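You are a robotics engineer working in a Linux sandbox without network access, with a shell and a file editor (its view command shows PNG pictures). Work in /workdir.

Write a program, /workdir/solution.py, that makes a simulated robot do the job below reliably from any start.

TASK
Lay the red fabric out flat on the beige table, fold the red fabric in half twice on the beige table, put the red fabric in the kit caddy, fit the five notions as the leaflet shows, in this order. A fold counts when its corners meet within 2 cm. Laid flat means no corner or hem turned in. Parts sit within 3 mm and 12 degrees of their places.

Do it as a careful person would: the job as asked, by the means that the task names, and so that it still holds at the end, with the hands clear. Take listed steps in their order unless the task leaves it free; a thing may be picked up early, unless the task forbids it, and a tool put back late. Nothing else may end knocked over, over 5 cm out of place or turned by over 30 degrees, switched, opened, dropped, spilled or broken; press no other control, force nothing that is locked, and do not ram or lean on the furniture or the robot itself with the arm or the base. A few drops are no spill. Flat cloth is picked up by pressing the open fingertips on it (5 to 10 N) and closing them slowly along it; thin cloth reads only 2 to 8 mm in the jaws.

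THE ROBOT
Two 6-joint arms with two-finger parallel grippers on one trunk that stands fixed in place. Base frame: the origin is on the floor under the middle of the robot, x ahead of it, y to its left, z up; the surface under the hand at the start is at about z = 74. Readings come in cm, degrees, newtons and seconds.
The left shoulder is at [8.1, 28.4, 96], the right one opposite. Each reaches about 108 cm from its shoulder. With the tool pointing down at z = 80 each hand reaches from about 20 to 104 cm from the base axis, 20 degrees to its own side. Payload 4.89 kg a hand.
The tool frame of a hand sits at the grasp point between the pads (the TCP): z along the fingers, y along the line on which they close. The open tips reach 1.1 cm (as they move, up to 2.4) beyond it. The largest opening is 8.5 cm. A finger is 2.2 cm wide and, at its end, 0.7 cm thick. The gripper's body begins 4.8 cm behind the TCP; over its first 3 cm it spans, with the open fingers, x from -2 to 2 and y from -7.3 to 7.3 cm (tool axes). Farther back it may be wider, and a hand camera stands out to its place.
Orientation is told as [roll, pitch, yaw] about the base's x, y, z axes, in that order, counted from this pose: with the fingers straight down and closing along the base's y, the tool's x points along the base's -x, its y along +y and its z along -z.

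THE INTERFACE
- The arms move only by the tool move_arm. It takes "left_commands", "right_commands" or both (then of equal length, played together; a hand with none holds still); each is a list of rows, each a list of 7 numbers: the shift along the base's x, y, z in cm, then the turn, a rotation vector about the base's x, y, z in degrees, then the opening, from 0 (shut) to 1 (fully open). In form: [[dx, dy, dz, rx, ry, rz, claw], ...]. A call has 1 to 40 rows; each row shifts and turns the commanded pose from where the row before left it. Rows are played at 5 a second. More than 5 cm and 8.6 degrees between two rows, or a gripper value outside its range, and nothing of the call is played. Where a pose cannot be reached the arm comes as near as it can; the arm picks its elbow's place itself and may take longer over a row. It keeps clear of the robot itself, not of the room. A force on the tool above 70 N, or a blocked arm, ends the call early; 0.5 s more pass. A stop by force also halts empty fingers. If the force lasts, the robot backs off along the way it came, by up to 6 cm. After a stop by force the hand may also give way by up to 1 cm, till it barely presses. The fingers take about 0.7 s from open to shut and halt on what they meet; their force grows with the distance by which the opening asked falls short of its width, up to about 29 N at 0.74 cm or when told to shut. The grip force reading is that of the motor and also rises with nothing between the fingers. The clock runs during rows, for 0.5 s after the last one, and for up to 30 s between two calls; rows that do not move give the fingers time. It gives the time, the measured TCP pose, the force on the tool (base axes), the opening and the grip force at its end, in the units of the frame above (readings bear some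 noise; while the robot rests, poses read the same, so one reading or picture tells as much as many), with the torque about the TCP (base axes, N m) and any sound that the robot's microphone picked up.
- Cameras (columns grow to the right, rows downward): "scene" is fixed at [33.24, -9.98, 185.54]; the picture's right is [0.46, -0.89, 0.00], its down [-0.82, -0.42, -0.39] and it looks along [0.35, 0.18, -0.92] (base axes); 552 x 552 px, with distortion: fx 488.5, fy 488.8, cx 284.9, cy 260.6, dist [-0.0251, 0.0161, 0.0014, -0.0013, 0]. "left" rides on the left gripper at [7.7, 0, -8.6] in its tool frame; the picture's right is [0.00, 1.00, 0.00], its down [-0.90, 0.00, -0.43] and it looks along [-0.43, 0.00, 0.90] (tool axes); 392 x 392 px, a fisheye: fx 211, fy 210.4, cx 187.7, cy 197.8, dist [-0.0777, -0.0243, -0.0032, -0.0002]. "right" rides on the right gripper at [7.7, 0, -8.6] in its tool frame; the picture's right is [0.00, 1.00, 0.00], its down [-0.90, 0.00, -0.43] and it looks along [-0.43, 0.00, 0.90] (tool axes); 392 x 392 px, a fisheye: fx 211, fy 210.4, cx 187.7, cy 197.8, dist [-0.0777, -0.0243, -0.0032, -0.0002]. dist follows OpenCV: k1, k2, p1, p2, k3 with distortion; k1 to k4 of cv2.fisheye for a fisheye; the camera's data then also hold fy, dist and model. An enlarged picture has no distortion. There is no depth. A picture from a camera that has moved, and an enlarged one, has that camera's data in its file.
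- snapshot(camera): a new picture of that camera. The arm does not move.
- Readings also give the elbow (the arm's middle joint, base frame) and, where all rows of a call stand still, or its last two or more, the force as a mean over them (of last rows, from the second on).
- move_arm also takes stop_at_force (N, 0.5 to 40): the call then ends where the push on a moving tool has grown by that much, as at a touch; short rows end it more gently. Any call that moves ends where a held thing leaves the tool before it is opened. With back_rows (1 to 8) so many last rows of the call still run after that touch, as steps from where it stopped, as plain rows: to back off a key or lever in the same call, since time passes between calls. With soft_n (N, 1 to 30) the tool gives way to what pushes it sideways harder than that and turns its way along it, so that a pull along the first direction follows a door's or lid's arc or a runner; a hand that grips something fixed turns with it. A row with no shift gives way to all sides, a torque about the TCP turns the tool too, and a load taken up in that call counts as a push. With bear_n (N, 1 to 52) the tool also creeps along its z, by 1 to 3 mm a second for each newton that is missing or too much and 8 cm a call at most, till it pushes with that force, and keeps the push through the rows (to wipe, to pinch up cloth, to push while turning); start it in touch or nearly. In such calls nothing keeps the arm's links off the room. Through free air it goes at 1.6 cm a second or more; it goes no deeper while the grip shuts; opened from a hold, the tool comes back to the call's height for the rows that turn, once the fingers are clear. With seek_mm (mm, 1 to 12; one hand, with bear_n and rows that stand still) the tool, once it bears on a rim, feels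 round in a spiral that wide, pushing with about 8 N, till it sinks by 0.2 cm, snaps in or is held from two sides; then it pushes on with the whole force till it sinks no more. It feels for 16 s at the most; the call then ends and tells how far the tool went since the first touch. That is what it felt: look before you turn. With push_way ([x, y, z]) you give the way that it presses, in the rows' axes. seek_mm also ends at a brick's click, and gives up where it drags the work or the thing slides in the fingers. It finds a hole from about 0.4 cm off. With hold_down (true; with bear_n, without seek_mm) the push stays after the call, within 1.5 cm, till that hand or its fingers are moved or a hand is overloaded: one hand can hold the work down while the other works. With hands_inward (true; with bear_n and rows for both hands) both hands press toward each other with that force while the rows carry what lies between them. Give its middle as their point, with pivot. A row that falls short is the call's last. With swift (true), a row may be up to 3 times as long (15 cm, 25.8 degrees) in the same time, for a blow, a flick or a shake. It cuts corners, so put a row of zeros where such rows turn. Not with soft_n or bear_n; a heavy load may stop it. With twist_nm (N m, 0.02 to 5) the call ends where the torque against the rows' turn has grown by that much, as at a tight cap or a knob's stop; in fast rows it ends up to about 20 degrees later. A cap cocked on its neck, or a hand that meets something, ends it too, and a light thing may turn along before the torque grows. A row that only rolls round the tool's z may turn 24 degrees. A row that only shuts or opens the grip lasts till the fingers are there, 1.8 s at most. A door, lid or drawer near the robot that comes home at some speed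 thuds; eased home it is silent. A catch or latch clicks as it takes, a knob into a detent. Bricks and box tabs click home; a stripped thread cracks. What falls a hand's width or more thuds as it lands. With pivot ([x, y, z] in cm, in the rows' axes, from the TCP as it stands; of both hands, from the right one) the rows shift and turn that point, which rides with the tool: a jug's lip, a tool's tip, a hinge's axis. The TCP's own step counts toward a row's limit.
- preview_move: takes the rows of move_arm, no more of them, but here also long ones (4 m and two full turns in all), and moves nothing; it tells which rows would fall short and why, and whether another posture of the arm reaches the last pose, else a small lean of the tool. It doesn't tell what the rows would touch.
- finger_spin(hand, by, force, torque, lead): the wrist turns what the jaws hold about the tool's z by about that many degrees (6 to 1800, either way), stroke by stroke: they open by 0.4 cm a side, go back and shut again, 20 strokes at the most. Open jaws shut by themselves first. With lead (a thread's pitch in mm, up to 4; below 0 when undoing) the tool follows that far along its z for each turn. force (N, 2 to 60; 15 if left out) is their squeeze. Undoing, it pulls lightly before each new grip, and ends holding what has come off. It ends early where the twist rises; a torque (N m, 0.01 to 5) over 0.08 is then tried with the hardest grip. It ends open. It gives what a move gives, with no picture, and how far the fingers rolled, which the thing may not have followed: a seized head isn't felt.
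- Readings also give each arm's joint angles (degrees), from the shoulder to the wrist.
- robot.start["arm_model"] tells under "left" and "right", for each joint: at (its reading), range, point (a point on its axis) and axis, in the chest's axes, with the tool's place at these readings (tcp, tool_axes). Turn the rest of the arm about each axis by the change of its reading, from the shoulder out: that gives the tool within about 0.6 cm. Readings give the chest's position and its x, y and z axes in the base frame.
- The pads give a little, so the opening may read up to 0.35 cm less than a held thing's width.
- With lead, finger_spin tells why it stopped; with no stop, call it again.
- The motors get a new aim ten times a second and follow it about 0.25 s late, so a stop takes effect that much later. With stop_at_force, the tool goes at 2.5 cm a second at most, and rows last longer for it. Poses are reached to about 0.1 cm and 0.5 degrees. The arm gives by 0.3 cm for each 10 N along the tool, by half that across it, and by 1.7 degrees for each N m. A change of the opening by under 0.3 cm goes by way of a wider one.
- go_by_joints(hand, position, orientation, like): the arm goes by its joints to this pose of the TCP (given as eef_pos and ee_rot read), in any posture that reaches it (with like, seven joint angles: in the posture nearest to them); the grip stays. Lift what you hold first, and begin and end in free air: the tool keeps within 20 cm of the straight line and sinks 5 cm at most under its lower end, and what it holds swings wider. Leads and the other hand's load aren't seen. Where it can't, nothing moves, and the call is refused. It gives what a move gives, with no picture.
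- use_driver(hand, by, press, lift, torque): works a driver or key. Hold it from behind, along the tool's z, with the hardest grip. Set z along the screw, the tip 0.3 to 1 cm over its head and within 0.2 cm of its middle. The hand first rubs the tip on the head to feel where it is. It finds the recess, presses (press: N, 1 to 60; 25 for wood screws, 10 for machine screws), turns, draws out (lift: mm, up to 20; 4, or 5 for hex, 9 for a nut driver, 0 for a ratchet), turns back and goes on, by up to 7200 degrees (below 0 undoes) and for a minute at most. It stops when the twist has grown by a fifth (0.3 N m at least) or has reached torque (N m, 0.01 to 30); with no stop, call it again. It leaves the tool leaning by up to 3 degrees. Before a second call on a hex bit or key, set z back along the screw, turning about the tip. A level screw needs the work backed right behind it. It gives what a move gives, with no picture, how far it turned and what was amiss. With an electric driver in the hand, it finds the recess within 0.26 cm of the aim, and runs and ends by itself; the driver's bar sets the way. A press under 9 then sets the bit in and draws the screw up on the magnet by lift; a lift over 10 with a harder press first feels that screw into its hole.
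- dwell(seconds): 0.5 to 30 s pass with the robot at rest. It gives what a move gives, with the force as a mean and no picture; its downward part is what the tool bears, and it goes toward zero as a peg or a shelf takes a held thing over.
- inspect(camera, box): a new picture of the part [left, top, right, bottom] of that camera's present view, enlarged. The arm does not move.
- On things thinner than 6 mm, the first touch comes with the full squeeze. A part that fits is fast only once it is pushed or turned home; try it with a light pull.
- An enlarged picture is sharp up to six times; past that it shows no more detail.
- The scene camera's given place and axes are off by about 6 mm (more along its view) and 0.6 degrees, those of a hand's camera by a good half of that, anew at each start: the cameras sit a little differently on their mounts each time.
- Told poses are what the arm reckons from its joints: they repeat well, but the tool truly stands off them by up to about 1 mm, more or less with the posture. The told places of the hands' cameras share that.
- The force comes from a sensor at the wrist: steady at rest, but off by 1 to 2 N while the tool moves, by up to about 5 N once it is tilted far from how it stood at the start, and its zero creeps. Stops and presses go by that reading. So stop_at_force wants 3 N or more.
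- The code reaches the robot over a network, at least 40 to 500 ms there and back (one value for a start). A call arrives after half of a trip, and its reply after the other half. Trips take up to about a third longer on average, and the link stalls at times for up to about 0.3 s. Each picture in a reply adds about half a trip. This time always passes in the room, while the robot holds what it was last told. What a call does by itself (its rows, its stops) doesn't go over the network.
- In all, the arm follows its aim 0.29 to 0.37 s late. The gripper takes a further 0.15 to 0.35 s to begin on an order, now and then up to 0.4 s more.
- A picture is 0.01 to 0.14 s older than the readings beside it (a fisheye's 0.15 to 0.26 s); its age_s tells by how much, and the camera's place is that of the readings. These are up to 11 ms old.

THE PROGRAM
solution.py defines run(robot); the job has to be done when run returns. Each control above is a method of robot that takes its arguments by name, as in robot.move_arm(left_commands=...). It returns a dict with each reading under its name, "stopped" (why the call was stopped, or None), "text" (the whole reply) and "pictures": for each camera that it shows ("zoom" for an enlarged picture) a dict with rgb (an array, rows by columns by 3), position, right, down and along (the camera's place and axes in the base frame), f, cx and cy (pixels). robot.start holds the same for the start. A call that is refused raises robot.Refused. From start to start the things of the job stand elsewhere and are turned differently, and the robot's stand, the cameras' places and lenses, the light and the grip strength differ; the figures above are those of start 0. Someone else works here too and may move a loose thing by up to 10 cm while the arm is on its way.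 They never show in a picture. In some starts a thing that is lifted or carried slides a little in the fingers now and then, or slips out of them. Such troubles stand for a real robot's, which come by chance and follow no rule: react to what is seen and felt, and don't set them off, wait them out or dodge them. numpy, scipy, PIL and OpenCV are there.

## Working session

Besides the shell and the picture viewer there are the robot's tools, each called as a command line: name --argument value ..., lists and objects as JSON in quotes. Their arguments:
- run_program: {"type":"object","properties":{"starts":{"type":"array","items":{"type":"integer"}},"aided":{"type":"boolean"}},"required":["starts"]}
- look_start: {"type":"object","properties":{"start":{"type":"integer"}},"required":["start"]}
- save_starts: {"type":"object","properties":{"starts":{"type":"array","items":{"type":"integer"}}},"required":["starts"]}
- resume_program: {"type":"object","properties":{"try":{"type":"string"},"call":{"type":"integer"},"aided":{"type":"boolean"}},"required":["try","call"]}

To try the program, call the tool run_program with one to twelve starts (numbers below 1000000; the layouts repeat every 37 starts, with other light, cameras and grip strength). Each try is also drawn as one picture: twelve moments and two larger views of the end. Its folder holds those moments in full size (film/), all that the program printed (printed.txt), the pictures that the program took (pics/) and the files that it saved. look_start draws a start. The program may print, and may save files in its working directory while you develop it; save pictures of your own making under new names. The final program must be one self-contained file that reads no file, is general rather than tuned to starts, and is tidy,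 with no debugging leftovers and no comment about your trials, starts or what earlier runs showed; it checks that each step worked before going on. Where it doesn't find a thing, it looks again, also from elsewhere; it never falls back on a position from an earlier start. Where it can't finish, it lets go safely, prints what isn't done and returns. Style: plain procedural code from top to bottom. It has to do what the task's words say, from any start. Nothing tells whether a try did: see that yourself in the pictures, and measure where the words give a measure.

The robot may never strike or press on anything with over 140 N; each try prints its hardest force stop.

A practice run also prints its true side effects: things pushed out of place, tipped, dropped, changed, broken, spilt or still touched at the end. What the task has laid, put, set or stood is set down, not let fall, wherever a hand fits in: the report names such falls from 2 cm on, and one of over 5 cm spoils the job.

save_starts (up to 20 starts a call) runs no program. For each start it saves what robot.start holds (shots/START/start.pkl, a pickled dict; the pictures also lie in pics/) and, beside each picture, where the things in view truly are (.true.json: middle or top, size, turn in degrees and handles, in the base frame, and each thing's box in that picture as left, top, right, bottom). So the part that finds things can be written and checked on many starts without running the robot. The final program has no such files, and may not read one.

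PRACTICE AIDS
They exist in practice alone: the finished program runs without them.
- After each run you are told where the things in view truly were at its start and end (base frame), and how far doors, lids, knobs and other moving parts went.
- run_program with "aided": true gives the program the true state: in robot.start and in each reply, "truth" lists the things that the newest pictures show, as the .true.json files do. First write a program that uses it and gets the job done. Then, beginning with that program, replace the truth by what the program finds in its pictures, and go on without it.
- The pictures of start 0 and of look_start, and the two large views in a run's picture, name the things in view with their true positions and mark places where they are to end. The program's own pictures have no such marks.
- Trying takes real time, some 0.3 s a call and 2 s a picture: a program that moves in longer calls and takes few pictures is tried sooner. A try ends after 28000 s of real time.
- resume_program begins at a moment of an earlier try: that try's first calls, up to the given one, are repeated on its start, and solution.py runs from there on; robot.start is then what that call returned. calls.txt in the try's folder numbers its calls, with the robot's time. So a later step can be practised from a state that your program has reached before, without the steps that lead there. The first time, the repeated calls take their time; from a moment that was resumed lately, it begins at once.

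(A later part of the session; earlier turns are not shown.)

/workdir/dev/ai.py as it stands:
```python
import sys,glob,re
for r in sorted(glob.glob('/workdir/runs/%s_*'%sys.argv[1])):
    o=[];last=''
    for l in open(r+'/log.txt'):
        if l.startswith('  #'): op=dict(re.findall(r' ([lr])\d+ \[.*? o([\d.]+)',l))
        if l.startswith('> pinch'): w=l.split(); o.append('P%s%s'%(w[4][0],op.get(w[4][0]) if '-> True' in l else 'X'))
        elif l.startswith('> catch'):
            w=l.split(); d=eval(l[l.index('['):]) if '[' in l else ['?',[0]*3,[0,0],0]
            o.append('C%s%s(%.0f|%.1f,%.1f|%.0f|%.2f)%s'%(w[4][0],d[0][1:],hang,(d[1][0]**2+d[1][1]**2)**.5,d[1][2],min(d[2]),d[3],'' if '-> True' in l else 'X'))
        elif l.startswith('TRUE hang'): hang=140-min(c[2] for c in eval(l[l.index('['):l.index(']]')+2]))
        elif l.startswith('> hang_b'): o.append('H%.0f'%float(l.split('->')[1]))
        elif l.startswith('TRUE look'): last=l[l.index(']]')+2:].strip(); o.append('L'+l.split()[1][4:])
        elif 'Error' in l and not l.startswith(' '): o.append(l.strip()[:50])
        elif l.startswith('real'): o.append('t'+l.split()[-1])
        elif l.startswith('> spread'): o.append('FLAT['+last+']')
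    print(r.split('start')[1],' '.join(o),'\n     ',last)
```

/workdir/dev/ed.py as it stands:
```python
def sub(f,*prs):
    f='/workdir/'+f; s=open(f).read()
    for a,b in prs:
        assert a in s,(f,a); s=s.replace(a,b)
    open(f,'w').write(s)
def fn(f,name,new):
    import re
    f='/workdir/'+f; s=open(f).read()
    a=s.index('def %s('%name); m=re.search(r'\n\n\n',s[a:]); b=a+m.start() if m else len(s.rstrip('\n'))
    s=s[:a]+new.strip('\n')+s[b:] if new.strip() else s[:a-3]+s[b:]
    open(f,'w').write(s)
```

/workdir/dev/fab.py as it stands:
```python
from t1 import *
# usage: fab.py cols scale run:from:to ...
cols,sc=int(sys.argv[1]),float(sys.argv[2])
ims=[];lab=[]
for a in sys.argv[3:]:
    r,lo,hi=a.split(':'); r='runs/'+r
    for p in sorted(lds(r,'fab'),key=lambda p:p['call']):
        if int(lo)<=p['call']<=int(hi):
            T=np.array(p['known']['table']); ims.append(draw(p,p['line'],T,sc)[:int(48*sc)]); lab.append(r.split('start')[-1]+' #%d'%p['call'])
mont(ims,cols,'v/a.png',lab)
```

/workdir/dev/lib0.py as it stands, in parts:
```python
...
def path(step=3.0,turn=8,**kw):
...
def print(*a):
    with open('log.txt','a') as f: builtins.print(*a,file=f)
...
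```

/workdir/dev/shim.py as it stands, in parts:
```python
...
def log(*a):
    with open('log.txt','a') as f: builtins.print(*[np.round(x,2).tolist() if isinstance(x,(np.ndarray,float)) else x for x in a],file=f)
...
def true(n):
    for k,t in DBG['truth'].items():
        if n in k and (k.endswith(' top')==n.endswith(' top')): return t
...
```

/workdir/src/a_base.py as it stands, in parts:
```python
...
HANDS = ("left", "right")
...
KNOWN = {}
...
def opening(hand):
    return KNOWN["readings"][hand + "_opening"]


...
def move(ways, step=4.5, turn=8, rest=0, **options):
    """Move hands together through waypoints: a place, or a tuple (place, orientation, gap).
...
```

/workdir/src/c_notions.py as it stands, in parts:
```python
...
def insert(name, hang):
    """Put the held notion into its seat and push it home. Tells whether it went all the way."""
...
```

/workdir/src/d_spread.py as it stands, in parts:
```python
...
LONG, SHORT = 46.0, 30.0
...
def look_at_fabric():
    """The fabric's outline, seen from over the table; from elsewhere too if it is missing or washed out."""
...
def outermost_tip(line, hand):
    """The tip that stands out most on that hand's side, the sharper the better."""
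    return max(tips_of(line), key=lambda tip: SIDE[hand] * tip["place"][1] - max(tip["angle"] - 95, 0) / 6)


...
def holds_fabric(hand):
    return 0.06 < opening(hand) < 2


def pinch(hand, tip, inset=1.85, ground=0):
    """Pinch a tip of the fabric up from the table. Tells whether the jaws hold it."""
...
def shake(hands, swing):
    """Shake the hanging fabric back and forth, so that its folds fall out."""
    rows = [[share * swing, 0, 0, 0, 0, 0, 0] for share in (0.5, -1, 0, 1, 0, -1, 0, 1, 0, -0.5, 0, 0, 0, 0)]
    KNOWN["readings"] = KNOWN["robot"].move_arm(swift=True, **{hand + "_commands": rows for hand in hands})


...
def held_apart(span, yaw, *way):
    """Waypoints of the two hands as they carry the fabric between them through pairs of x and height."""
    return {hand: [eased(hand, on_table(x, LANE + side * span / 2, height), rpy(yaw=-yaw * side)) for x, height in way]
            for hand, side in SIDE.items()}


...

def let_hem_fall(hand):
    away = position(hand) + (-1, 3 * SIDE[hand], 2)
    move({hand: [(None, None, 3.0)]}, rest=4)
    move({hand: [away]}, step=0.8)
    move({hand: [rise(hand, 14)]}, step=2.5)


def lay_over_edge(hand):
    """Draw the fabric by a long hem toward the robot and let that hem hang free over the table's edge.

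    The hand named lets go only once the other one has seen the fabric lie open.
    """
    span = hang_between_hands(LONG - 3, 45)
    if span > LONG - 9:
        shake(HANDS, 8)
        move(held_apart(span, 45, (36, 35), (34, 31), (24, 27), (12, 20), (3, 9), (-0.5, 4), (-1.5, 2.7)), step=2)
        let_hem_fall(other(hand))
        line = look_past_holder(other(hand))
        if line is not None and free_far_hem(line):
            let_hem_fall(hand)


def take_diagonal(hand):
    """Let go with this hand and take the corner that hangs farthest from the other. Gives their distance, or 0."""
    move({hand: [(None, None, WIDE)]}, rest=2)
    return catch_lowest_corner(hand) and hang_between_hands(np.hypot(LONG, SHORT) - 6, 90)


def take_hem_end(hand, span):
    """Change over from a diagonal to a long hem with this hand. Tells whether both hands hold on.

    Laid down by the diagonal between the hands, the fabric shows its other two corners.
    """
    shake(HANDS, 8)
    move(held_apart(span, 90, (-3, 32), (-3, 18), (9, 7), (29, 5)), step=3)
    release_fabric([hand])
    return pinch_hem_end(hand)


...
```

run_program --starts '[38,39,40,43,44,45,47,49,52,54,55,56]' --aided true

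```text
start 38: the program ran to its end; ended at 397 s after 201 calls; force stops 0; side effects: none; picture: runs/053_start38/film.png
truly, at the start (base frame, cm): red fabric middle [60.2, -6.3, 76.2], its own corners [[67.5, -11.2, 74.6], [58.5, 4.8, 74.6], [62.2, -9.7, 78.7], [61.6, -21.8, 74.1]], 20% lying open; beige table top [81.5, 32.0, 74.0], turned 90.0 degrees; kit caddy top [70.3, 35.0, 75.1], turned -90.0 degrees; fabric glue pen middle [53.1, 55.3, 77.6], turned -159.0 degrees; round tape measure middle [45.8, 40.8, 75.4], turned -90.0 degrees; brass thimble middle [47.3, 64.6, 75.1], turned 3.0 degrees; pincushion middle [43.0, 26.6, 76.3], turned -43.0 degrees; chalk liner middle [48.3, 33.8, 77.3], turned 168.0 degrees; kit caddy middle [66.2, 35.0, 76.0], turned -90.0 degrees; black class mat middle [61.0, 35.0, 74.1], turned -90.0 degrees; leaflet middle [97.0, 12.2, 87.3], turned -81.0 degrees
truly, at the end (base frame, cm): red fabric middle [56.1, -11.9, 74.1], its own corners [[70.9, -34.8, 74.1], [70.5, 10.9, 74.1], [40.9, 10.9, 74.4], [41.4, -34.5, 74.1]], 99% lying open; beige table top [81.5, 32.0, 74.0], turned 90.0 degrees; kit caddy top [70.3, 35.0, 75.1], turned -90.0 degrees; fabric glue pen middle [53.1, 55.3, 77.6], turned -159.0 degrees; round tape measure middle [45.8, 40.8, 75.4], turned -90.0 degrees; brass thimble middle [47.3, 64.6, 75.1], turned 3.0 degrees; pincushion middle [43.0, 26.6, 76.3], turned -43.0 degrees; chalk liner middle [48.3, 33.8, 77.3], turned 168.0 degrees; black class mat middle [61.0, 35.0, 74.1], turned -90.0 degrees; kit caddy middle [66.2, 35.0, 76.0], turned -90.0 degrees

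start 39: the program ran to its end; ended at 422 s after 197 calls; force stops 0; side effects: none; picture: runs/053_start39/film.png
truly, at the start (base frame, cm): red fabric middle [75.7, -6.9, 76.1], its own corners [[82.0, -12.6, 74.3], [79.8, 4.2, 74.6], [79.8, -9.4, 78.6], [69.5, -20.8, 74.1]], 20% lying open; beige table top [96.5, 27.0, 74.0], turned 90.0 degrees; kit caddy top [85.3, 30.0, 75.1], turned -90.0 degrees; fabric glue pen middle [63.1, 55.6, 77.6], turned 55.0 degrees; round tape measure middle [81.3, 8.4, 75.1], turned 39.0 degrees; brass thimble middle [69.3, 54.0, 75.1], turned 105.0 degrees; pincushion middle [60.6, 19.7, 76.3], turned -168.0 degrees; chalk liner middle [65.2, 6.7, 77.0], turned -60.0 degrees; black class mat middle [76.0, 30.0, 74.1], turned -90.0 degrees; kit caddy middle [81.2, 30.0, 76.0], turned -90.0 degrees
truly, at the end (base frame, cm): red fabric middle [71.2, -17.4, 74.1], its own corners [[85.8, -39.8, 74.1], [85.8, 5.7, 74.1], [56.1, 5.3, 74.2], [56.4, -40.2, 74.1]], 100% lying open; beige table top [96.5, 27.0, 74.0], turned 90.0 degrees; kit caddy top [85.3, 30.0, 75.1], turned -90.0 degrees; fabric glue pen middle [63.1, 55.6, 77.6], turned 55.0 degrees; round tape measure middle [58.6, 34.0, 75.4], turned 39.0 degrees; brass thimble middle [69.3, 54.0, 75.1], turned 105.0 degrees; pincushion middle [60.6, 19.7, 76.3], turned -168.0 degrees; chalk liner middle [62.6, 28.0, 77.3], turned -60.0 degrees; black class mat middle [76.0, 30.0, 74.1], turned -90.0 degrees; kit caddy middle [81.2, 30.0, 76.0], turned -90.0 degrees

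start 40: the program ran to its end; ended at 347 s after 180 calls; force stops 0; side effects: none; picture: runs/053_start40/film.png
truly, at the start (base frame, cm): red fabric middle [64.8, -15.5, 76.2], its own corners [[72.5, -21.1, 74.3], [65.8, -5.2, 74.6], [66.6, -17.5, 78.7], [63.0, -31.8, 74.1]], 21% lying open; beige table top [86.5, 22.0, 74.0], turned 90.0 degrees; kit caddy top [75.3, 25.0, 75.1], turned -90.0 degrees; fabric glue pen middle [50.3, 44.6, 75.0], turned -166.0 degrees; round tape measure middle [50.8, 30.8, 75.4], turned -90.0 degrees; brass thimble middle [52.3, 47.8, 75.1], turned 164.0 degrees; pincushion middle [50.8, 17.9, 76.3], turned -90.0 degrees; chalk liner middle [52.9, 0.9, 77.0], turned 167.0 degrees; black class mat middle [66.0, 25.0, 74.1], turned -90.0 degrees; kit caddy middle [71.2, 25.0, 76.0], turned -90.0 degrees
truly, at the end (base frame, cm): red fabric middle [61.0, -22.3, 74.1], its own corners [[75.7, -44.6, 74.1], [75.3, 0.9, 74.1], [45.8, 0.2, 74.1], [46.2, -45.1, 74.2]], 99% lying open; beige table top [86.5, 22.0, 74.0], turned 90.0 degrees; kit caddy top [75.3, 25.0, 75.1], turned -90.0 degrees; fabric glue pen middle [50.3, 44.6, 75.0], turned -166.0 degrees; round tape measure middle [50.8, 30.8, 75.4], turned -90.0 degrees; brass thimble middle [52.3, 47.8, 75.1], turned 164.0 degrees; pincushion middle [50.8, 17.9, 76.3], turned -90.0 degrees; chalk liner middle [57.7, 45.0, 77.0], turned 167.0 degrees; black class mat middle [66.0, 25.0, 74.1], turned -90.0 degrees; kit caddy middle [71.2, 25.0, 76.0], turned -90.0 degrees

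start 43: the program ran to its end; ended at 520 s after 217 calls; force stops 0; side effects: none; picture: runs/053_start43/film.png
truly, at the start (base frame, cm): red fabric middle [68.0, -15.0, 75.9], its own corners [[73.8, -20.8, 75.3], [74.1, -4.6, 74.1], [66.1, -21.0, 78.4], [62.0, -28.2, 74.1]], 19% lying open; beige table top [86.5, 22.0, 74.0], turned 90.0 degrees; kit caddy top [75.3, 25.0, 75.1], turned -90.0 degrees; fabric glue pen middle [45.4, 23.9, 77.9], turned 149.0 degrees; round tape measure middle [59.9, 3.3, 75.1], turned 33.0 degrees; brass thimble middle [54.1, 32.2, 75.4], turned 134.0 degrees; pincushion middle [49.2, 17.5, 76.3], turned 29.0 degrees; chalk liner middle [47.7, 33.4, 77.3], turned -117.0 degrees; kit caddy middle [71.2, 25.0, 76.0], turned -90.0 degrees; black class mat middle [66.0, 25.0, 74.1], turned -90.0 degrees
truly, at the end (base frame, cm): red fabric middle [61.0, -21.6, 74.1], its own corners [[75.7, -44.7, 74.1], [75.7, 1.0, 74.1], [46.0, 1.2, 74.1], [45.9, -44.1, 74.5]], 100% lying open; beige table top [86.5, 22.0, 74.0], turned 90.0 degrees; kit caddy top [75.3, 25.0, 75.1], turned -90.0 degrees; fabric glue pen middle [45.4, 23.9, 77.9], turned 149.0 degrees; round tape measure middle [61.5, 45.0, 75.1], turned 33.0 degrees; brass thimble middle [54.1, 32.2, 75.4], turned 134.0 degrees; pincushion middle [49.2, 17.5, 76.3], turned 29.0 degrees; chalk liner middle [47.7, 33.4, 77.3], turned -117.0 degrees; black class mat middle [66.0, 25.0, 74.1], turned -90.0 degrees; kit caddy middle [71.2, 25.0, 76.0], turned -90.0 degrees

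start 44: the program ran to its end; ended at 431 s after 180 calls; force stops 0; side effects: none; picture: runs/053_start44/film.png
truly, at the start (base frame, cm): red fabric middle [68.1, -12.9, 76.4], its own corners [[74.7, -16.6, 76.0], [67.2, -3.0, 74.8], [70.3, -15.9, 79.8], [68.1, -28.7, 74.1]], 18% lying open; beige table top [96.5, 27.0, 74.0], turned 90.0 degrees; kit caddy top [85.3, 30.0, 75.1], turned -90.0 degrees; fabric glue pen middle [61.8, 48.6, 75.0], turned 0.0 degrees; round tape measure middle [68.9, 8.6, 75.1], turned 121.0 degrees; brass thimble middle [62.5, 34.4, 75.4], turned -14.0 degrees; pincushion middle [59.9, 18.4, 76.3], turned 143.0 degrees; chalk liner middle [56.8, 30.7, 77.3], turned -24.0 degrees; black class mat middle [76.0, 30.0, 74.1], turned -90.0 degrees; kit caddy middle [81.2, 30.0, 76.0], turned -90.0 degrees
truly, at the end (base frame, cm): red fabric middle [71.1, -17.1, 74.1], its own corners [[85.7, -39.5, 74.1], [85.7, 6.0, 74.1], [56.1, 5.6, 74.1], [56.2, -39.7, 74.4]], 100% lying open; beige table top [96.5, 27.0, 74.0], turned 90.0 degrees; kit caddy top [85.3, 30.0, 75.1], turned -90.0 degrees; fabric glue pen middle [61.8, 48.6, 75.0], turned 0.0 degrees; round tape measure middle [67.6, 50.1, 75.1], turned 121.0 degrees; brass thimble middle [62.5, 34.4, 75.4], turned -14.0 degrees; pincushion middle [59.9, 18.4, 76.3], turned 143.0 degrees; chalk liner middle [56.8, 30.7, 77.3], turned -24.0 degrees

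start 45: the program ran to its end; ended at 395 s after 163 calls; force stops 0; side effects: none; picture: runs/053_start45/film.png
truly, at the start (base frame, cm): red fabric middle [64.7, -17.1, 76.2], its own corners [[71.7, -20.7, 76.1], [62.6, -6.5, 75.9], [66.2, -20.0, 78.2], [62.7, -33.9, 74.1]], 20% lying open; beige table top [86.5, 27.0, 74.0], turned 90.0 degrees; kit caddy top [75.3, 30.0, 75.1], turned -90.0 degrees; fabric glue pen middle [57.6, 51.7, 77.6], turned 114.0 degrees; round tape measure middle [50.8, 35.8, 75.4], turned -90.0 degrees; brass thimble middle [52.3, 49.6, 75.1], turned 129.0 degrees; pincushion middle [48.6, 20.6, 76.3], turned -22.0 degrees; chalk liner middle [45.7, 44.4, 77.3], turned 100.0 degrees; black class mat middle [66.0, 30.0, 74.1], turned -90.0 degrees; kit caddy middle [71.2, 30.0, 76.0], turned -90.0 degrees
truly, at the end (base frame, cm): red fabric middle [61.0, -16.9, 74.1], its own corners [[75.5, -39.7, 74.1], [75.5, 5.7, 74.4], [46.2, 5.6, 75.2], [45.9, -39.3, 74.7]], 99% lying open; beige table top [86.5, 27.0, 74.0], turned 90.0 degrees; kit caddy top [75.3, 30.0, 75.1], turned -90.0 degrees; fabric glue pen middle [57.6, 51.7, 77.6], turned 114.0 degrees; round tape measure middle [50.8, 35.8, 75.4], turned -90.0 degrees; brass thimble middle [52.3, 49.6, 75.1], turned 129.0 degrees; pincushion middle [48.6, 20.6, 76.3], turned -22.0 degrees; chalk liner middle [45.7, 44.4, 77.3], turned 100.0 degrees; black class mat middle [66.0, 30.0, 74.1], turned -90.0 degrees; kit caddy middle [71.2, 30.0, 76.0], turned -90.0 degrees

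start 47: the program ran to its end; ended at 524 s after 229 calls; force stops 0; side effects: none; picture: runs/053_start47/film.png
truly, at the start (base frame, cm): red fabric middle [73.2, -15.4, 75.9], its own corners [[80.1, -20.1, 75.1], [73.0, -2.6, 75.1], [70.7, -22.0, 77.6], [73.4, -31.2, 74.1]], 21% lying open; beige table top [91.5, 27.0, 74.0], turned 90.0 degrees; kit caddy top [80.3, 30.0, 75.1], turned -90.0 degrees; fabric glue pen middle [51.5, 33.7, 77.9], turned -167.0 degrees; round tape measure middle [56.8, 4.2, 75.1], turned 13.0 degrees; brass thimble middle [57.0, 52.1, 75.1], turned 93.0 degrees; pincushion middle [51.6, 27.0, 76.3], turned -40.0 degrees; chalk liner middle [55.9, 20.3, 77.3], turned -173.0 degrees; black class mat middle [71.0, 30.0, 74.1], turned -90.0 degrees; kit caddy middle [76.2, 30.0, 76.0], turned -90.0 degrees
truly, at the end (base frame, cm): red fabric middle [66.2, -17.2, 74.1], its own corners [[51.1, -40.0, 74.1], [51.1, 5.1, 74.1], [80.6, 5.7, 74.5], [80.7, -39.8, 74.1]], 100% lying open; beige table top [91.5, 27.0, 74.0], turned 90.0 degrees; kit caddy top [80.3, 30.0, 75.1], turned -90.0 degrees; fabric glue pen middle [51.5, 33.7, 77.9], turned -167.0 degrees; round tape measure middle [55.5, 40.0, 75.4], turned 13.0 degrees; brass thimble middle [57.0, 52.1, 75.1], turned 93.0 degrees; pincushion middle [51.6, 27.0, 76.3], turned -40.0 degrees; chalk liner middle [55.9, 20.3, 77.3], turned -173.0 degrees

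start 49: the program ran to its end; ended at 398 s after 194 calls; force stops 0; side effects: none; picture: runs/053_start49/film.png
truly, at the start (base frame, cm): red fabric middle [67.4, -7.9, 76.3], its own corners [[72.6, -13.9, 75.8], [69.8, 4.3, 74.2], [68.0, -12.8, 79.3], [63.4, -22.3, 74.1]], 19% lying open; beige table top [91.5, 27.0, 74.0], turned 90.0 degrees; kit caddy top [80.3, 30.0, 75.1], turned -90.0 degrees; fabric glue pen middle [68.7, 5.3, 77.6], turned 121.0 degrees; round tape measure middle [54.7, 40.6, 75.4], turned -54.0 degrees; brass thimble middle [52.6, 52.9, 75.1], turned -92.0 degrees; pincushion middle [52.6, 28.5, 76.3], turned 12.0 degrees; chalk liner middle [62.9, 9.9, 77.0], turned 21.0 degrees; black class mat middle [71.0, 30.0, 74.1], turned -90.0 degrees; kit caddy middle [76.2, 30.0, 76.0], turned -90.0 degrees
truly, at the end (base frame, cm): red fabric middle [66.3, -17.3, 74.1], its own corners [[81.0, -39.7, 74.1], [80.8, 5.5, 74.1], [51.4, 5.1, 74.1], [51.6, -40.2, 74.1]], 100% lying open; beige table top [91.5, 27.0, 74.0], turned 90.0 degrees; kit caddy top [80.3, 30.0, 75.1], turned -90.0 degrees; fabric glue pen middle [57.6, 19.9, 77.9], turned 122.0 degrees; round tape measure middle [54.7, 40.6, 75.4], turned -54.0 degrees; brass thimble middle [52.6, 52.9, 75.1], turned -92.0 degrees; pincushion middle [52.6, 28.5, 76.3], turned 12.0 degrees; chalk liner middle [57.5, 34.1, 77.3], turned 11.0 degrees; black class mat middle [71.0, 30.0, 74.1], turned -90.0 degrees; kit caddy middle [76.2, 30.0, 76.0], turned -90.0 degrees

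start 52: the program ran to its end; ended at 386 s after 181 calls; force stops 0; side effects: none; picture: runs/053_start52/film.png
truly, at the start (base frame, cm): red fabric middle [64.2, -15.2, 76.4], its own corners [[71.9, -19.9, 74.6], [63.3, -3.8, 74.4], [65.9, -17.8, 77.8], [63.8, -30.4, 74.1]], 20% lying open; beige table top [91.5, 27.0, 74.0], turned 90.0 degrees; kit caddy top [80.3, 30.0, 75.1], turned -90.0 degrees; fabric glue pen middle [56.4, 20.7, 77.9], turned -10.0 degrees; round tape measure middle [55.8, 40.4, 75.4], turned -74.0 degrees; brass thimble middle [50.2, 33.3, 75.4], turned -89.0 degrees; pincushion middle [60.3, -2.3, 76.0], turned -180.0 degrees; chalk liner middle [59.2, 28.6, 77.3], turned -146.0 degrees; black class mat middle [71.0, 30.0, 74.1], turned -90.0 degrees; kit caddy middle [76.2, 30.0, 76.0], turned -90.0 degrees
truly, at the end (base frame, cm): red fabric middle [66.7, -16.4, 74.1], its own corners [[81.0, -39.2, 74.1], [81.4, 6.4, 74.6], [52.1, 6.4, 74.1], [51.6, -38.9, 74.3]], 100% lying open; beige table top [91.5, 27.0, 74.0], turned 90.0 degrees; kit caddy top [80.3, 30.0, 75.1], turned -90.0 degrees; fabric glue pen middle [56.4, 20.7, 77.9], turned -10.0 degrees; round tape measure middle [55.8, 40.4, 75.4], turned -74.0 degrees; brass thimble middle [50.2, 33.3, 75.4], turned -89.0 degrees; pincushion middle [58.5, 50.0, 76.0], turned 166.0 degrees; chalk liner middle [59.2, 28.6, 77.3], turned -146.0 degrees; black class mat middle [71.0, 30.0, 74.1], turned -90.0 degrees; kit caddy middle [76.2, 30.0, 76.0], turned -90.0 degrees

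start 54: the program ran to its end; ended at 517 s after 214 calls; force stops 0; side effects: kit fabric is still touched; picture: runs/053_start54/film.png
truly, at the start (base frame, cm): red fabric middle [78.4, -24.2, 76.4], its own corners [[87.4, -27.1, 75.1], [73.5, -16.4, 75.6], [82.8, -26.3, 77.5], [82.9, -38.8, 74.1]], 18% lying open; beige table top [96.5, 22.0, 74.0], turned 90.0 degrees; kit caddy top [85.3, 25.0, 75.1], turned -90.0 degrees; fabric glue pen middle [57.5, 11.3, 77.9], turned 66.0 degrees; round tape measure middle [57.6, 31.3, 75.4], turned -57.0 degrees; brass thimble middle [59.0, 53.5, 75.1], turned 107.0 degrees; pincushion middle [69.3, -4.4, 76.0], turned 141.0 degrees; chalk liner middle [61.6, 18.0, 77.3], turned -96.0 degrees; black class mat middle [76.0, 25.0, 74.1], turned -90.0 degrees; kit caddy middle [81.2, 25.0, 76.0], turned -90.0 degrees
truly, at the end (base frame, cm): red fabric middle [67.5, -21.8, 100.1], its own corners [[67.6, -47.7, 109.0], [66.5, -10.4, 85.3], [67.6, 3.8, 110.1], [69.8, -31.9, 85.3]], 19% lying open; beige table top [96.5, 22.0, 74.0], turned 90.0 degrees; fabric glue pen middle [57.5, 11.3, 77.9], turned 66.0 degrees; brass thimble middle [59.0, 53.5, 75.1], turned 107.0 degrees; pincushion middle [67.5, 45.0, 76.0], turned 141.0 degrees; chalk liner middle [61.6, 18.0, 77.3], turned -96.0 degrees; kit caddy middle [81.2, 25.0, 76.0], turned -90.0 degrees; black class mat middle [76.0, 25.0, 74.1], turned -90.0 degrees
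Spreading the fabric anew, as the hanging fabric wasn't seen.

start 55: the program ran to its end; ended at 353 s after 173 calls; force stops 0; side effects: none; picture: runs/053_start55/film.png
truly, at the start (base frame, cm): red fabric middle [70.9, -16.6, 76.4], its own corners [[78.6, -19.9, 76.8], [71.7, -7.0, 74.1], [73.7, -17.5, 78.2], [72.2, -33.3, 74.2]], 20% lying open; beige table top [91.5, 27.0, 74.0], turned 90.0 degrees; kit caddy top [80.3, 30.0, 75.1], turned -90.0 degrees; fabric glue pen middle [52.4, 29.3, 77.9], turned 153.0 degrees; round tape measure middle [52.5, 35.4, 75.4], turned 122.0 degrees; brass thimble middle [55.6, 18.2, 75.4], turned -61.0 degrees; pincushion middle [62.1, 53.4, 76.0], turned -31.0 degrees; chalk liner middle [54.7, 23.4, 77.3], turned 71.0 degrees; kit caddy middle [76.2, 30.0, 76.0], turned -90.0 degrees; black class mat middle [71.0, 30.0, 74.1], turned -90.0 degrees
truly, at the end (base frame, cm): red fabric middle [66.8, -16.6, 74.1], its own corners [[80.8, -39.8, 74.1], [81.8, 5.7, 74.1], [52.5, 6.6, 74.1], [51.3, -38.9, 74.1]], 100% lying open; beige table top [91.5, 27.0, 74.0], turned 90.0 degrees; kit caddy top [80.3, 30.0, 75.1], turned -90.0 degrees; fabric glue pen middle [52.4, 29.3, 77.9], turned 153.0 degrees; round tape measure middle [52.5, 35.4, 75.4], turned 122.0 degrees; brass thimble middle [55.6, 18.2, 75.4], turned -61.0 degrees; pincushion middle [62.1, 53.4, 76.0], turned -31.0 degrees; chalk liner middle [54.7, 23.4, 77.3], turned 71.0 degrees

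start 56: the program ran to its end; ended at 347 s after 178 calls; force stops 0; side effects: none; picture: runs/053_start56/film.png
truly, at the start (base frame, cm): red fabric middle [67.3, -19.6, 76.2], its own corners [[74.5, -24.1, 75.7], [63.4, -9.4, 75.4], [68.3, -22.7, 78.7], [67.7, -35.6, 74.1]], 19% lying open; beige table top [86.5, 22.0, 74.0], turned 90.0 degrees; kit caddy top [75.3, 25.0, 75.1], turned -90.0 degrees; fabric glue pen middle [47.7, 25.4, 77.9], turned 9.0 degrees; round tape measure middle [59.5, 1.3, 75.1], turned -128.0 degrees; brass thimble middle [44.4, 18.9, 75.3], turned 121.0 degrees; pincushion middle [53.5, 44.7, 76.0], turned -54.0 degrees; chalk liner middle [47.9, 31.5, 77.3], turned -148.0 degrees; black class mat middle [66.0, 25.0, 74.1], turned -90.0 degrees; kit caddy middle [71.2, 25.0, 76.0], turned -90.0 degrees
truly, at the end (base frame, cm): red fabric middle [61.5, -21.9, 74.1], its own corners [[76.0, -44.4, 74.1], [75.8, 1.1, 74.1], [46.4, 0.8, 74.1], [46.7, -44.6, 74.9]], 99% lying open; beige table top [86.5, 22.0, 74.0], turned 90.0 degrees; kit caddy top [75.3, 25.0, 75.1], turned -90.0 degrees; fabric glue pen middle [47.7, 25.4, 77.9], turned 9.0 degrees; round tape measure middle [50.8, 15.0, 75.4], turned -127.0 degrees; brass thimble middle [44.4, 18.9, 75.3], turned 121.0 degrees; pincushion middle [53.5, 44.7, 76.0], turned -54.0 degrees; chalk liner middle [47.9, 31.5, 77.3], turned -148.0 degrees; black class mat middle [66.0, 25.0, 74.1], turned -90.0 degrees; kit caddy middle [71.2, 25.0, 76.0], turned -90.0 degrees
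```

```bash
cd /workdir; python3 dev/ai.py 053 | sed -E 's/FLAT\[.*\]/FLAT/'
```

```text
38 L#47 L#70 Pr0.16 Cl1(47|0.6,1.5|4|0.16) H49 Cr3(51|0.4,1.4|6|0.20) H49 L#108 Pl0.20 H43 L#125 Cr0(52|0.2,1.8|4|0.20) H49 L#146 Pr0.16 H41 L#164 L#171 L#182 L#201 FLAT t397.0 
      30:29.5 21:29.6 32:45.4 01:45.7 31:53.9 02:54.7 0.99 74.7
39 L#47 L#104 Pr0.20 Cl1(45|0.0,2.0|4|0.16) H48 Cr3(50|0.6,1.1|6|0.20) H49 L#143 Pl0.20 H42 L#160 L#167 L#178 L#197 FLAT t421.1 
      30:29.4 21:29.7 32:45.5 01:45.5 31:54.5 02:54.0 1.0 75.0
40 L#47 L#85 Pr0.21 Cl1(41|4.1,2.3|11|0.17) H49 Cr3(44|0.5,1.5|3|0.17) H49 L#123 Pl0.21 H41 L#140 L#147 L#158 L#162 L#180 FLAT t347.0 
      30:29.5 21:29.5 32:45.3 01:45.5 31:54.4 02:53.9 0.99 74.6
43 L#47 L#85 Pr0.23 Cl1(46|1.0,1.8|9|0.15) H49 Cr3(51|0.2,1.7|4|0.15) H49 L#123 Pl0.15 H40 L#141 Cr0(51|2.4,1.2|10|0.11) H49 L#162 Pr0.15 H41 L#180 L#187 L#198 L#217 FLAT t519.5 
      30:29.8 21:29.7 32:45.3 01:45.7 31:54.1 02:54.7 1.0 74.5
44 L#47 L#85 Pr0.20 Cl1(42|1.8,1.3|14|0.20) H49 Cr3(50|4.3,-0.8|11|0.12) H49 L#123 Pl0.16 H43 L#139 L#146 L#157 L#176 L#180 FLAT t430.8 
      30:29.5 21:29.6 32:45.3 01:45.5 31:54.4 02:53.9 1.0 74.5
45 L#47 L#70 Pr0.22 Cl1(52|3.7,1.7|8|0.14) H49 Cr3(51|3.0,1.9|10|0.14) H49 L#108 Pl0.22 H42 L#126 L#133 L#144 L#163 FLAT t393.9 
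      30:29.6 21:29.3 32:44.9 01:45.4 31:53.9 02:54.0 0.99 75.2
47 L#47 L#89 Pr0.07 Cl1(46|0.1,1.4|6|0.15) H0 Cr3(50|0.2,1.3|7|0.15) H49 L#128 Pr0.20 H41 L#146 Cl1(44|2.5,-3.5|14|0.20) H49 L#167 Pl0.15 H40 L#185 L#192 L#196 L#206 L#225 L#229 FLAT t523.9 
      30:29.6 21:29.5 32:45.5 01:45.1 31:53.8 02:54.4 1.0 74.5
49 L#47 L#102 Pr0.20 Cl1(45|0.1,1.9|6|0.20) H49 Cr3(50|0.3,1.4|4|0.16) H49 L#140 Pl0.20 H43 L#157 L#164 L#175 L#194 FLAT t397.4 
      30:29.4 21:29.4 32:45.3 01:45.2 31:54.2 02:53.7 1.0 74.6
52 L#47 L#88 Pr0.21 Cl1(46|0.4,1.3|7|0.17) H49 Cr3(52|1.5,0.9|7|0.17) H49 L#126 Pl0.23 H42 L#144 L#151 L#162 L#181 FLAT t385.6 
      30:29.4 21:29.3 32:45.3 01:45.6 31:54.2 02:54.0 1.0 75.0
54 L#47 L#88 Pr0.16 Cl1(47|3.2,1.5|5|0.16) H49 Cr3(52|1.1,2.9|5|0.16) H49 L#126 Pl0.20 H40 L#144 Cr0(50|2.7,1.0|10|0.20) H49 L#165 Pr0.08 H43 L#182 L#197 Pr0.40 Cl2(51|0.7,1.2|3|0.16) H49 t517.4 
      30:16.8 21:28.2 32:20.6 01:23.9 31:15.5 02:36.9 0.26 77.8
55 L#47 L#70 Pr0.16 Cl1(48|0.1,1.4|9|0.16) H49 Cr3(51|0.6,1.2|6|0.16) H49 L#108 Pl0.20 H41 L#126 L#133 L#137 L#147 L#151 L#169 L#173 FLAT t353.1 
      30:29.5 21:29.3 32:45.5 01:45.5 31:54.0 02:54.3 1.0 74.7
56 L#47 L#85 Pr0.20 Cl1(47|0.8,1.4|4|0.12) H49 Cr3(49|1.9,1.4|4|0.20) H49 L#123 Pl0.20 H42 L#141 L#148 L#159 L#178 FLAT t347.1 
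      30:29.3 21:29.4 32:45.4 01:45.5 31:54.2 02:54.0 0.99 74.9
```

```bash
cd /workdir && python3 dev/fab.py 4 5.8 053_start38:108:125 053_start43:123:141 053_start47:128:146 053_start54:126:197 053_start49:140:140; for a in 38:125 43:141 47:146 54:144 54:182; do grep "TRUE look#${a#*:}" runs/053_start${a%:*}/log.txt | cut -c1-120; done; grep -A14 'look#182' runs/053_start54/log.txt | cut -c1-170
```

```text
TRUE look#125 area 573 [[50.4, -10.1, 74.1], [62.4, 7.9, 76.1], [35.8, 10.9, 74.9], [39.8, -31.9, 74.3]] 30:24.2 21:26.8
TRUE look#141 area 680 [[52.9, -19.2, 74.1], [70.4, -0.7, 74.3], [40.6, -0.5, 74.4], [44.6, -43.7, 74.1]] 30:25.9 21:29.
TRUE look#146 area 592 [[45.5, -38.8, 74.3], [47.1, 3.4, 76.0], [59.2, -20.1, 74.1], [73.9, -38.5, 74.2]] 30:28.4 21:26.
TRUE look#144 area 0 [[52.5, -5.4, 25.7], [48.8, -3.8, 56.2], [50.5, -0.3, 74.8], [47.9, 0.8, 34.7]] 30:11.9 21:19.0 32:
TRUE look#182 area 362 [[82.7, -19.8, 74.2], [78.2, 3.6, 76.6], [50.8, -1.3, 71.9], [69.7, -9.1, 74.1]] 30:16.8 21:28.2 
TRUE look#182 area 362 [[82.7, -19.8, 74.2], [78.2, 3.6, 76.6], [50.8, -1.3, 71.9], [69.7, -9.1, 74.1]] 30:16.8 21:28.2 32:20.6 01:23.9 31:15.5 02:36.9 0.26 77.8
  #183 t=419 l3 [73.57, -8.98, 99.99] [-0.1, 0.0, -0.3] F[0.5, 0.0, -0.1] o8.52
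  #184 t=422 l10 [65.53, 28.13, 104.04] [-0.2, -0.1, 0.0] F[0.7, -0.9, 0.8] o8.52
  #185 t=426 r19 [66.01, -26.91, 139.93] [-36.6, -15.4, 95.0] F[0.3, -1.2, 0.2] o0.08
  #186 t=430 r14 [66.01, -26.91, 139.97] [-36.7, -15.4, 95.1] F[0.0, -1.4, 1.0] o0.08
  #187 t=434 l17 [51.08, -12.88, 102.2] [0.6, -67.8, -43.6] F[1.1, -1.3, -1.9] o8.52
  #189 t=438 l15 [65.48, 28.1, 104.05] [0.1, 0.0, 0.3] F[0.5, -0.6, 0.7] o8.52
  #190 t=447 r40 [66.01, -36.41, 87.39] [-7.4, -3.6, 90.6] F[-0.5, -0.1, -0.2] o0.08
  #191 t=449 r4 [66.0, -42.94, 79.11] [-2.7, -1.4, 89.9] F[0.2, -0.2, 0.0] o0.08
  #192 t=452 r7 [65.98, -42.91, 77.99] [-2.7, -1.3, 89.9] F[-0.1, -0.3, -0.3] o4.00
  #193 t=454 r6 [65.95, -42.91, 87.99] [-2.7, -1.3, 89.9] F[0.0, -0.6, -1.3] o4.00
  #194 t=455 l2 [65.58, 28.05, 103.99] [-0.3, 0.1, -0.2] F[-0.1, 0.1, 0.0] o8.52 r2 [65.93, -42.92, 90.03] [-2.7, -1.3, 89.9] F[-0.2, -0.3, -0.8] o4.00
  #196 t=459 r14 [75.6, -23.95, 103.9] [0.0, 0.1, 0.0] F[0.4, -0.5, -1.3] o8.52
TRUE look#197 area 378 [[82.7, -19.8, 74.2], [78.2, 3.6, 76.6], [50.8, -1.3, 71.9], [69.7, -9.1, 74.1]] 30:16.8 21:28.2 32:20.6 01:23.9 31:15.5 02:36.9 0.26 77.8
  #198 t=464 r18 [82.22, -17.68, 77.6] [0.0, -0.1, 102.1] F[0.1, -0.1, 0.0] o3.96
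```

View /workdir/v/a.png

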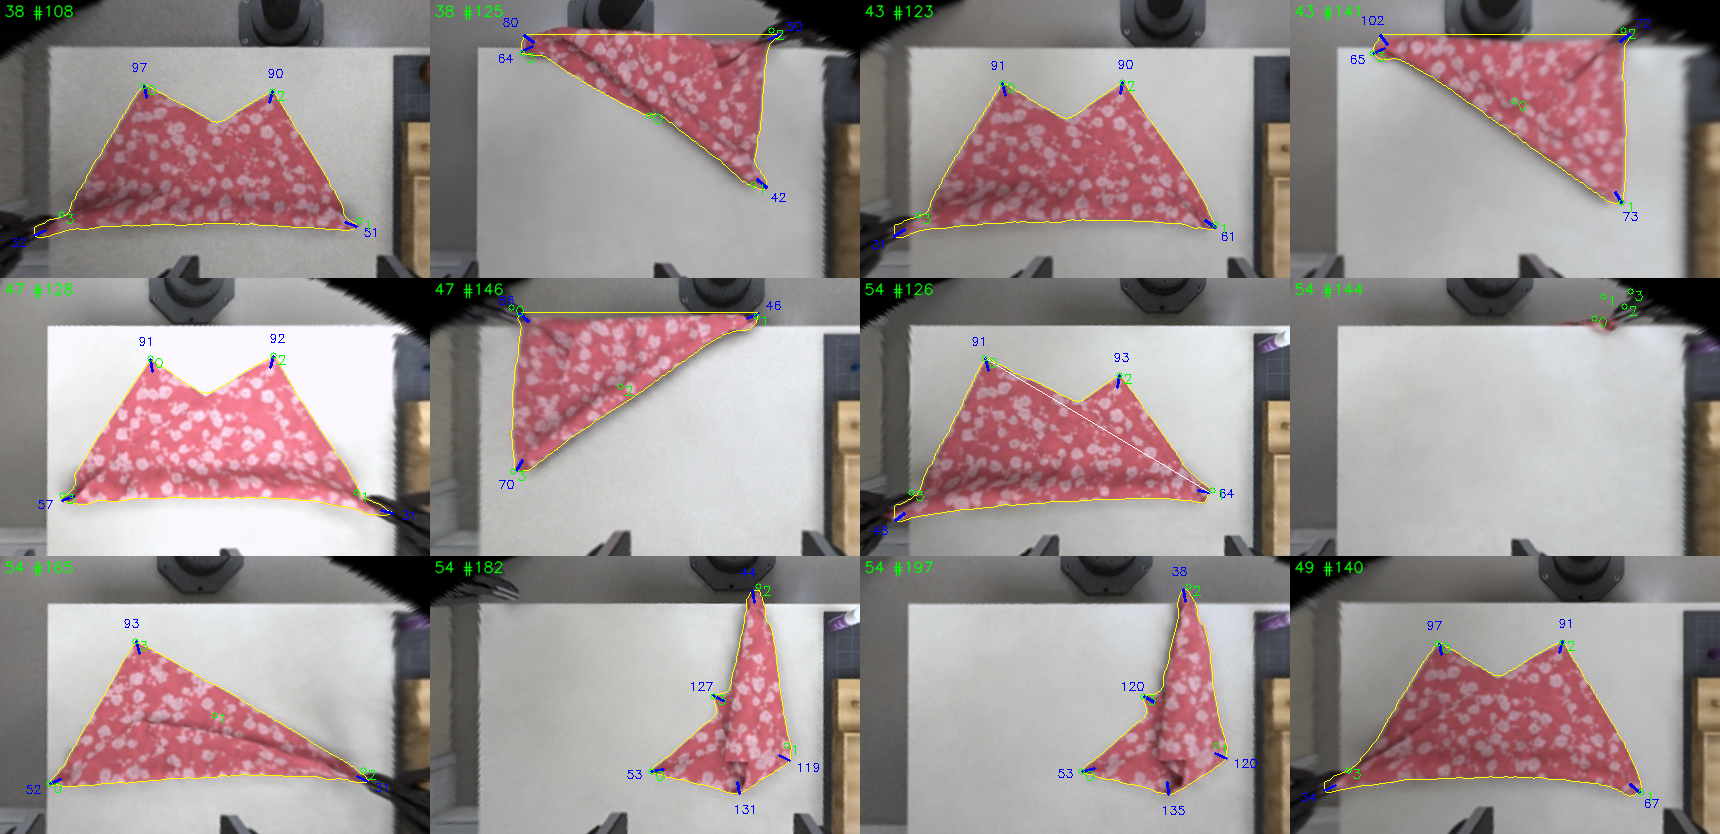

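```bash
cd /workdir && python3 - <<'E'
import glob,re,collections
F=collections.Counter();T=collections.Counter();low=[]
for r in sorted(glob.glob('runs/0[345]*/log.txt')):
    for l in open(r):
        if l.startswith('  #'): op=dict(re.findall(r' ([lr])\d+ \[.*? o(-?[\d.]+)',l))
        if l.startswith(('> pinch ','> catch')):
            h=l.split()[4][0]; o=float(op.get(h,9))
            if o<0.135: low.append((r[5:8]+r[14:16],h,o))
            T[o]+=1
print(sorted(T.items())[:24]); print(sorted(low,key=lambda a:(a[0][3:],a[1])))
E
python3 - <<'E'
import sys; sys.path.insert(0,'dev')
from ed import *
F='src/d_spread.py'
sub(F,('''    if span > LONG - 9:
        shake(HANDS, 8)
''','''    if span > LONG - 9:
        draw_outward(span, 45)  # this peels off a flap that is draped over the hem
        move(held_apart(span, 45, (34, 12), (24, 36)))
        shake(HANDS, 8)
'''),
('    move(held_apart(span, 90, (-3, 32), (-3, 18), (9, 7), (29, 5)), step=3)\n','    draw_outward(span, 90)\n'),
('def let_hem_fall(hand):','''def draw_outward(span, yaw):
    """Draw the fabric that hangs between the hands over the table, away from the robot."""
    move(held_apart(span, yaw, (-3, 32), (-3, 18), (9, 7), (29, 5)), step=3)


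def let_hem_fall(hand):'''),
('return 0.06 < opening(hand) < 2','return 0.095 < opening(hand) < 2'))
E
cat > dev/e.py <<'E'
def experiment(robot):
    KNOWN['table']=np.array(true('kit caddy')['centre'][:2])-(27.6,74.85)
    for i in range(3):
        if pinch('right',outermost_tip(look_at_fabric(),'right')): break
    take_diagonal('left'); span=take_diagonal('right')
    if take_hem_end('right',span): lay_over_edge('right')
E
bash dev/b.sh
```

```text
[(0.0, 50), (0.03, 2), (0.04, 3), (0.07, 3), (0.08, 3), (0.09, 1), (0.11, 3), (0.12, 11), (0.14, 24), (0.15, 57), (0.16, 104), (0.17, 42), (0.18, 2), (0.19, 7), (0.2, 168), (0.21, 56), (0.22, 29), (0.23, 14), (0.24, 34), (0.25, 7), (0.27, 6), (0.28, 5), (0.29, 5), (0.32, 7)]
[('0360/', 'l', 0.0), ('0370/', 'l', 0.0), ('0340/', 'r', 0.0), ('0360/', 'r', 0.03), ('0370/', 'r', 0.0), ('03712', 'l', 0.11), ('03712', 'l', 0.04), ('03413', 'l', 0.09), ('03413', 'l', 0.0), ('03413', 'l', 0.12), ('03613', 'l', 0.12), ('03413', 'r', 0.0), ('03413', 'r', 0.0), ('03715', 'l', 0.0), ('03416', 'l', 0.0), ('03616', 'l', 0.0), ('03616', 'l', 0.0), ('03716', 'l', 0.0), ('03416', 'r', 0.0), ('03716', 'r', 0.0), ('03617', 'l', 0.0), ('03617', 'l', 0.0), ('03717', 'l', 0.0), ('03717', 'l', 0.0), ('03717', 'r', 0.0), ('03718', 'l', 0.0), ('03718', 'r', 0.0), ('03719', 'l', 0.0), ('0362/', 'l', 0.0), ('0362/', 'l', 0.12), ('0343/', 'l', 0.04), ('0363/', 'l', 0.04), ('04238', 'l', 0.0), ('04238', 'l', 0.0), ('05139', 'l', 0.08), ('05039', 'r', 0.12), ('0364/', 'l', 0.12), ('04540', 'l', 0.0), ('04041', 'l', 0.0), ('04041', 'l', 0.11), ('04042', 'l', 0.0), ('04543', 'r', 0.0), ('05043', 'r', 0.0), ('05343', 'r', 0.11), ('05144', 'r', 0.12), ('05344', 'r', 0.12), ('04545', 'l', 0.0), ('05145', 'l', 0.0), ('04046', 'l', 0.03), ('04547', 'l', 0.0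), ('04547', 'l', 0.0), ('04547', 'l', 0.12), ('04547', 'l', 0.07), ('04547', 'l', 0.0), ('04547', 'l', 0.12), ('05347', 'r', 0.07), ('04549', 'r', 0.0), ('04549', 'r', 0.0), ('04551', 'l', 0.0), ('04551', 'l', 0.0), ('04054', 'l', 0.0), ('04054', 'l', 0.0), ('04554', 'l', 0.0), ('04554', 'l', 0.0), ('04554', 'l', 0.08), ('04554', 'l', 0.12), ('05354', 'r', 0.08), ('04556', 'l', 0.0), ('04556', 'l', 0.0), ('05356', 'l', 0.12), ('0366/', 'l', 0.07), ('0366/', 'l', 0.0), ('0366/', 'r', 0.0), ('0376/', 'r', 0.0), ('0347/', 'r', 0.0), ('0349/', 'r', 0.0)]
```

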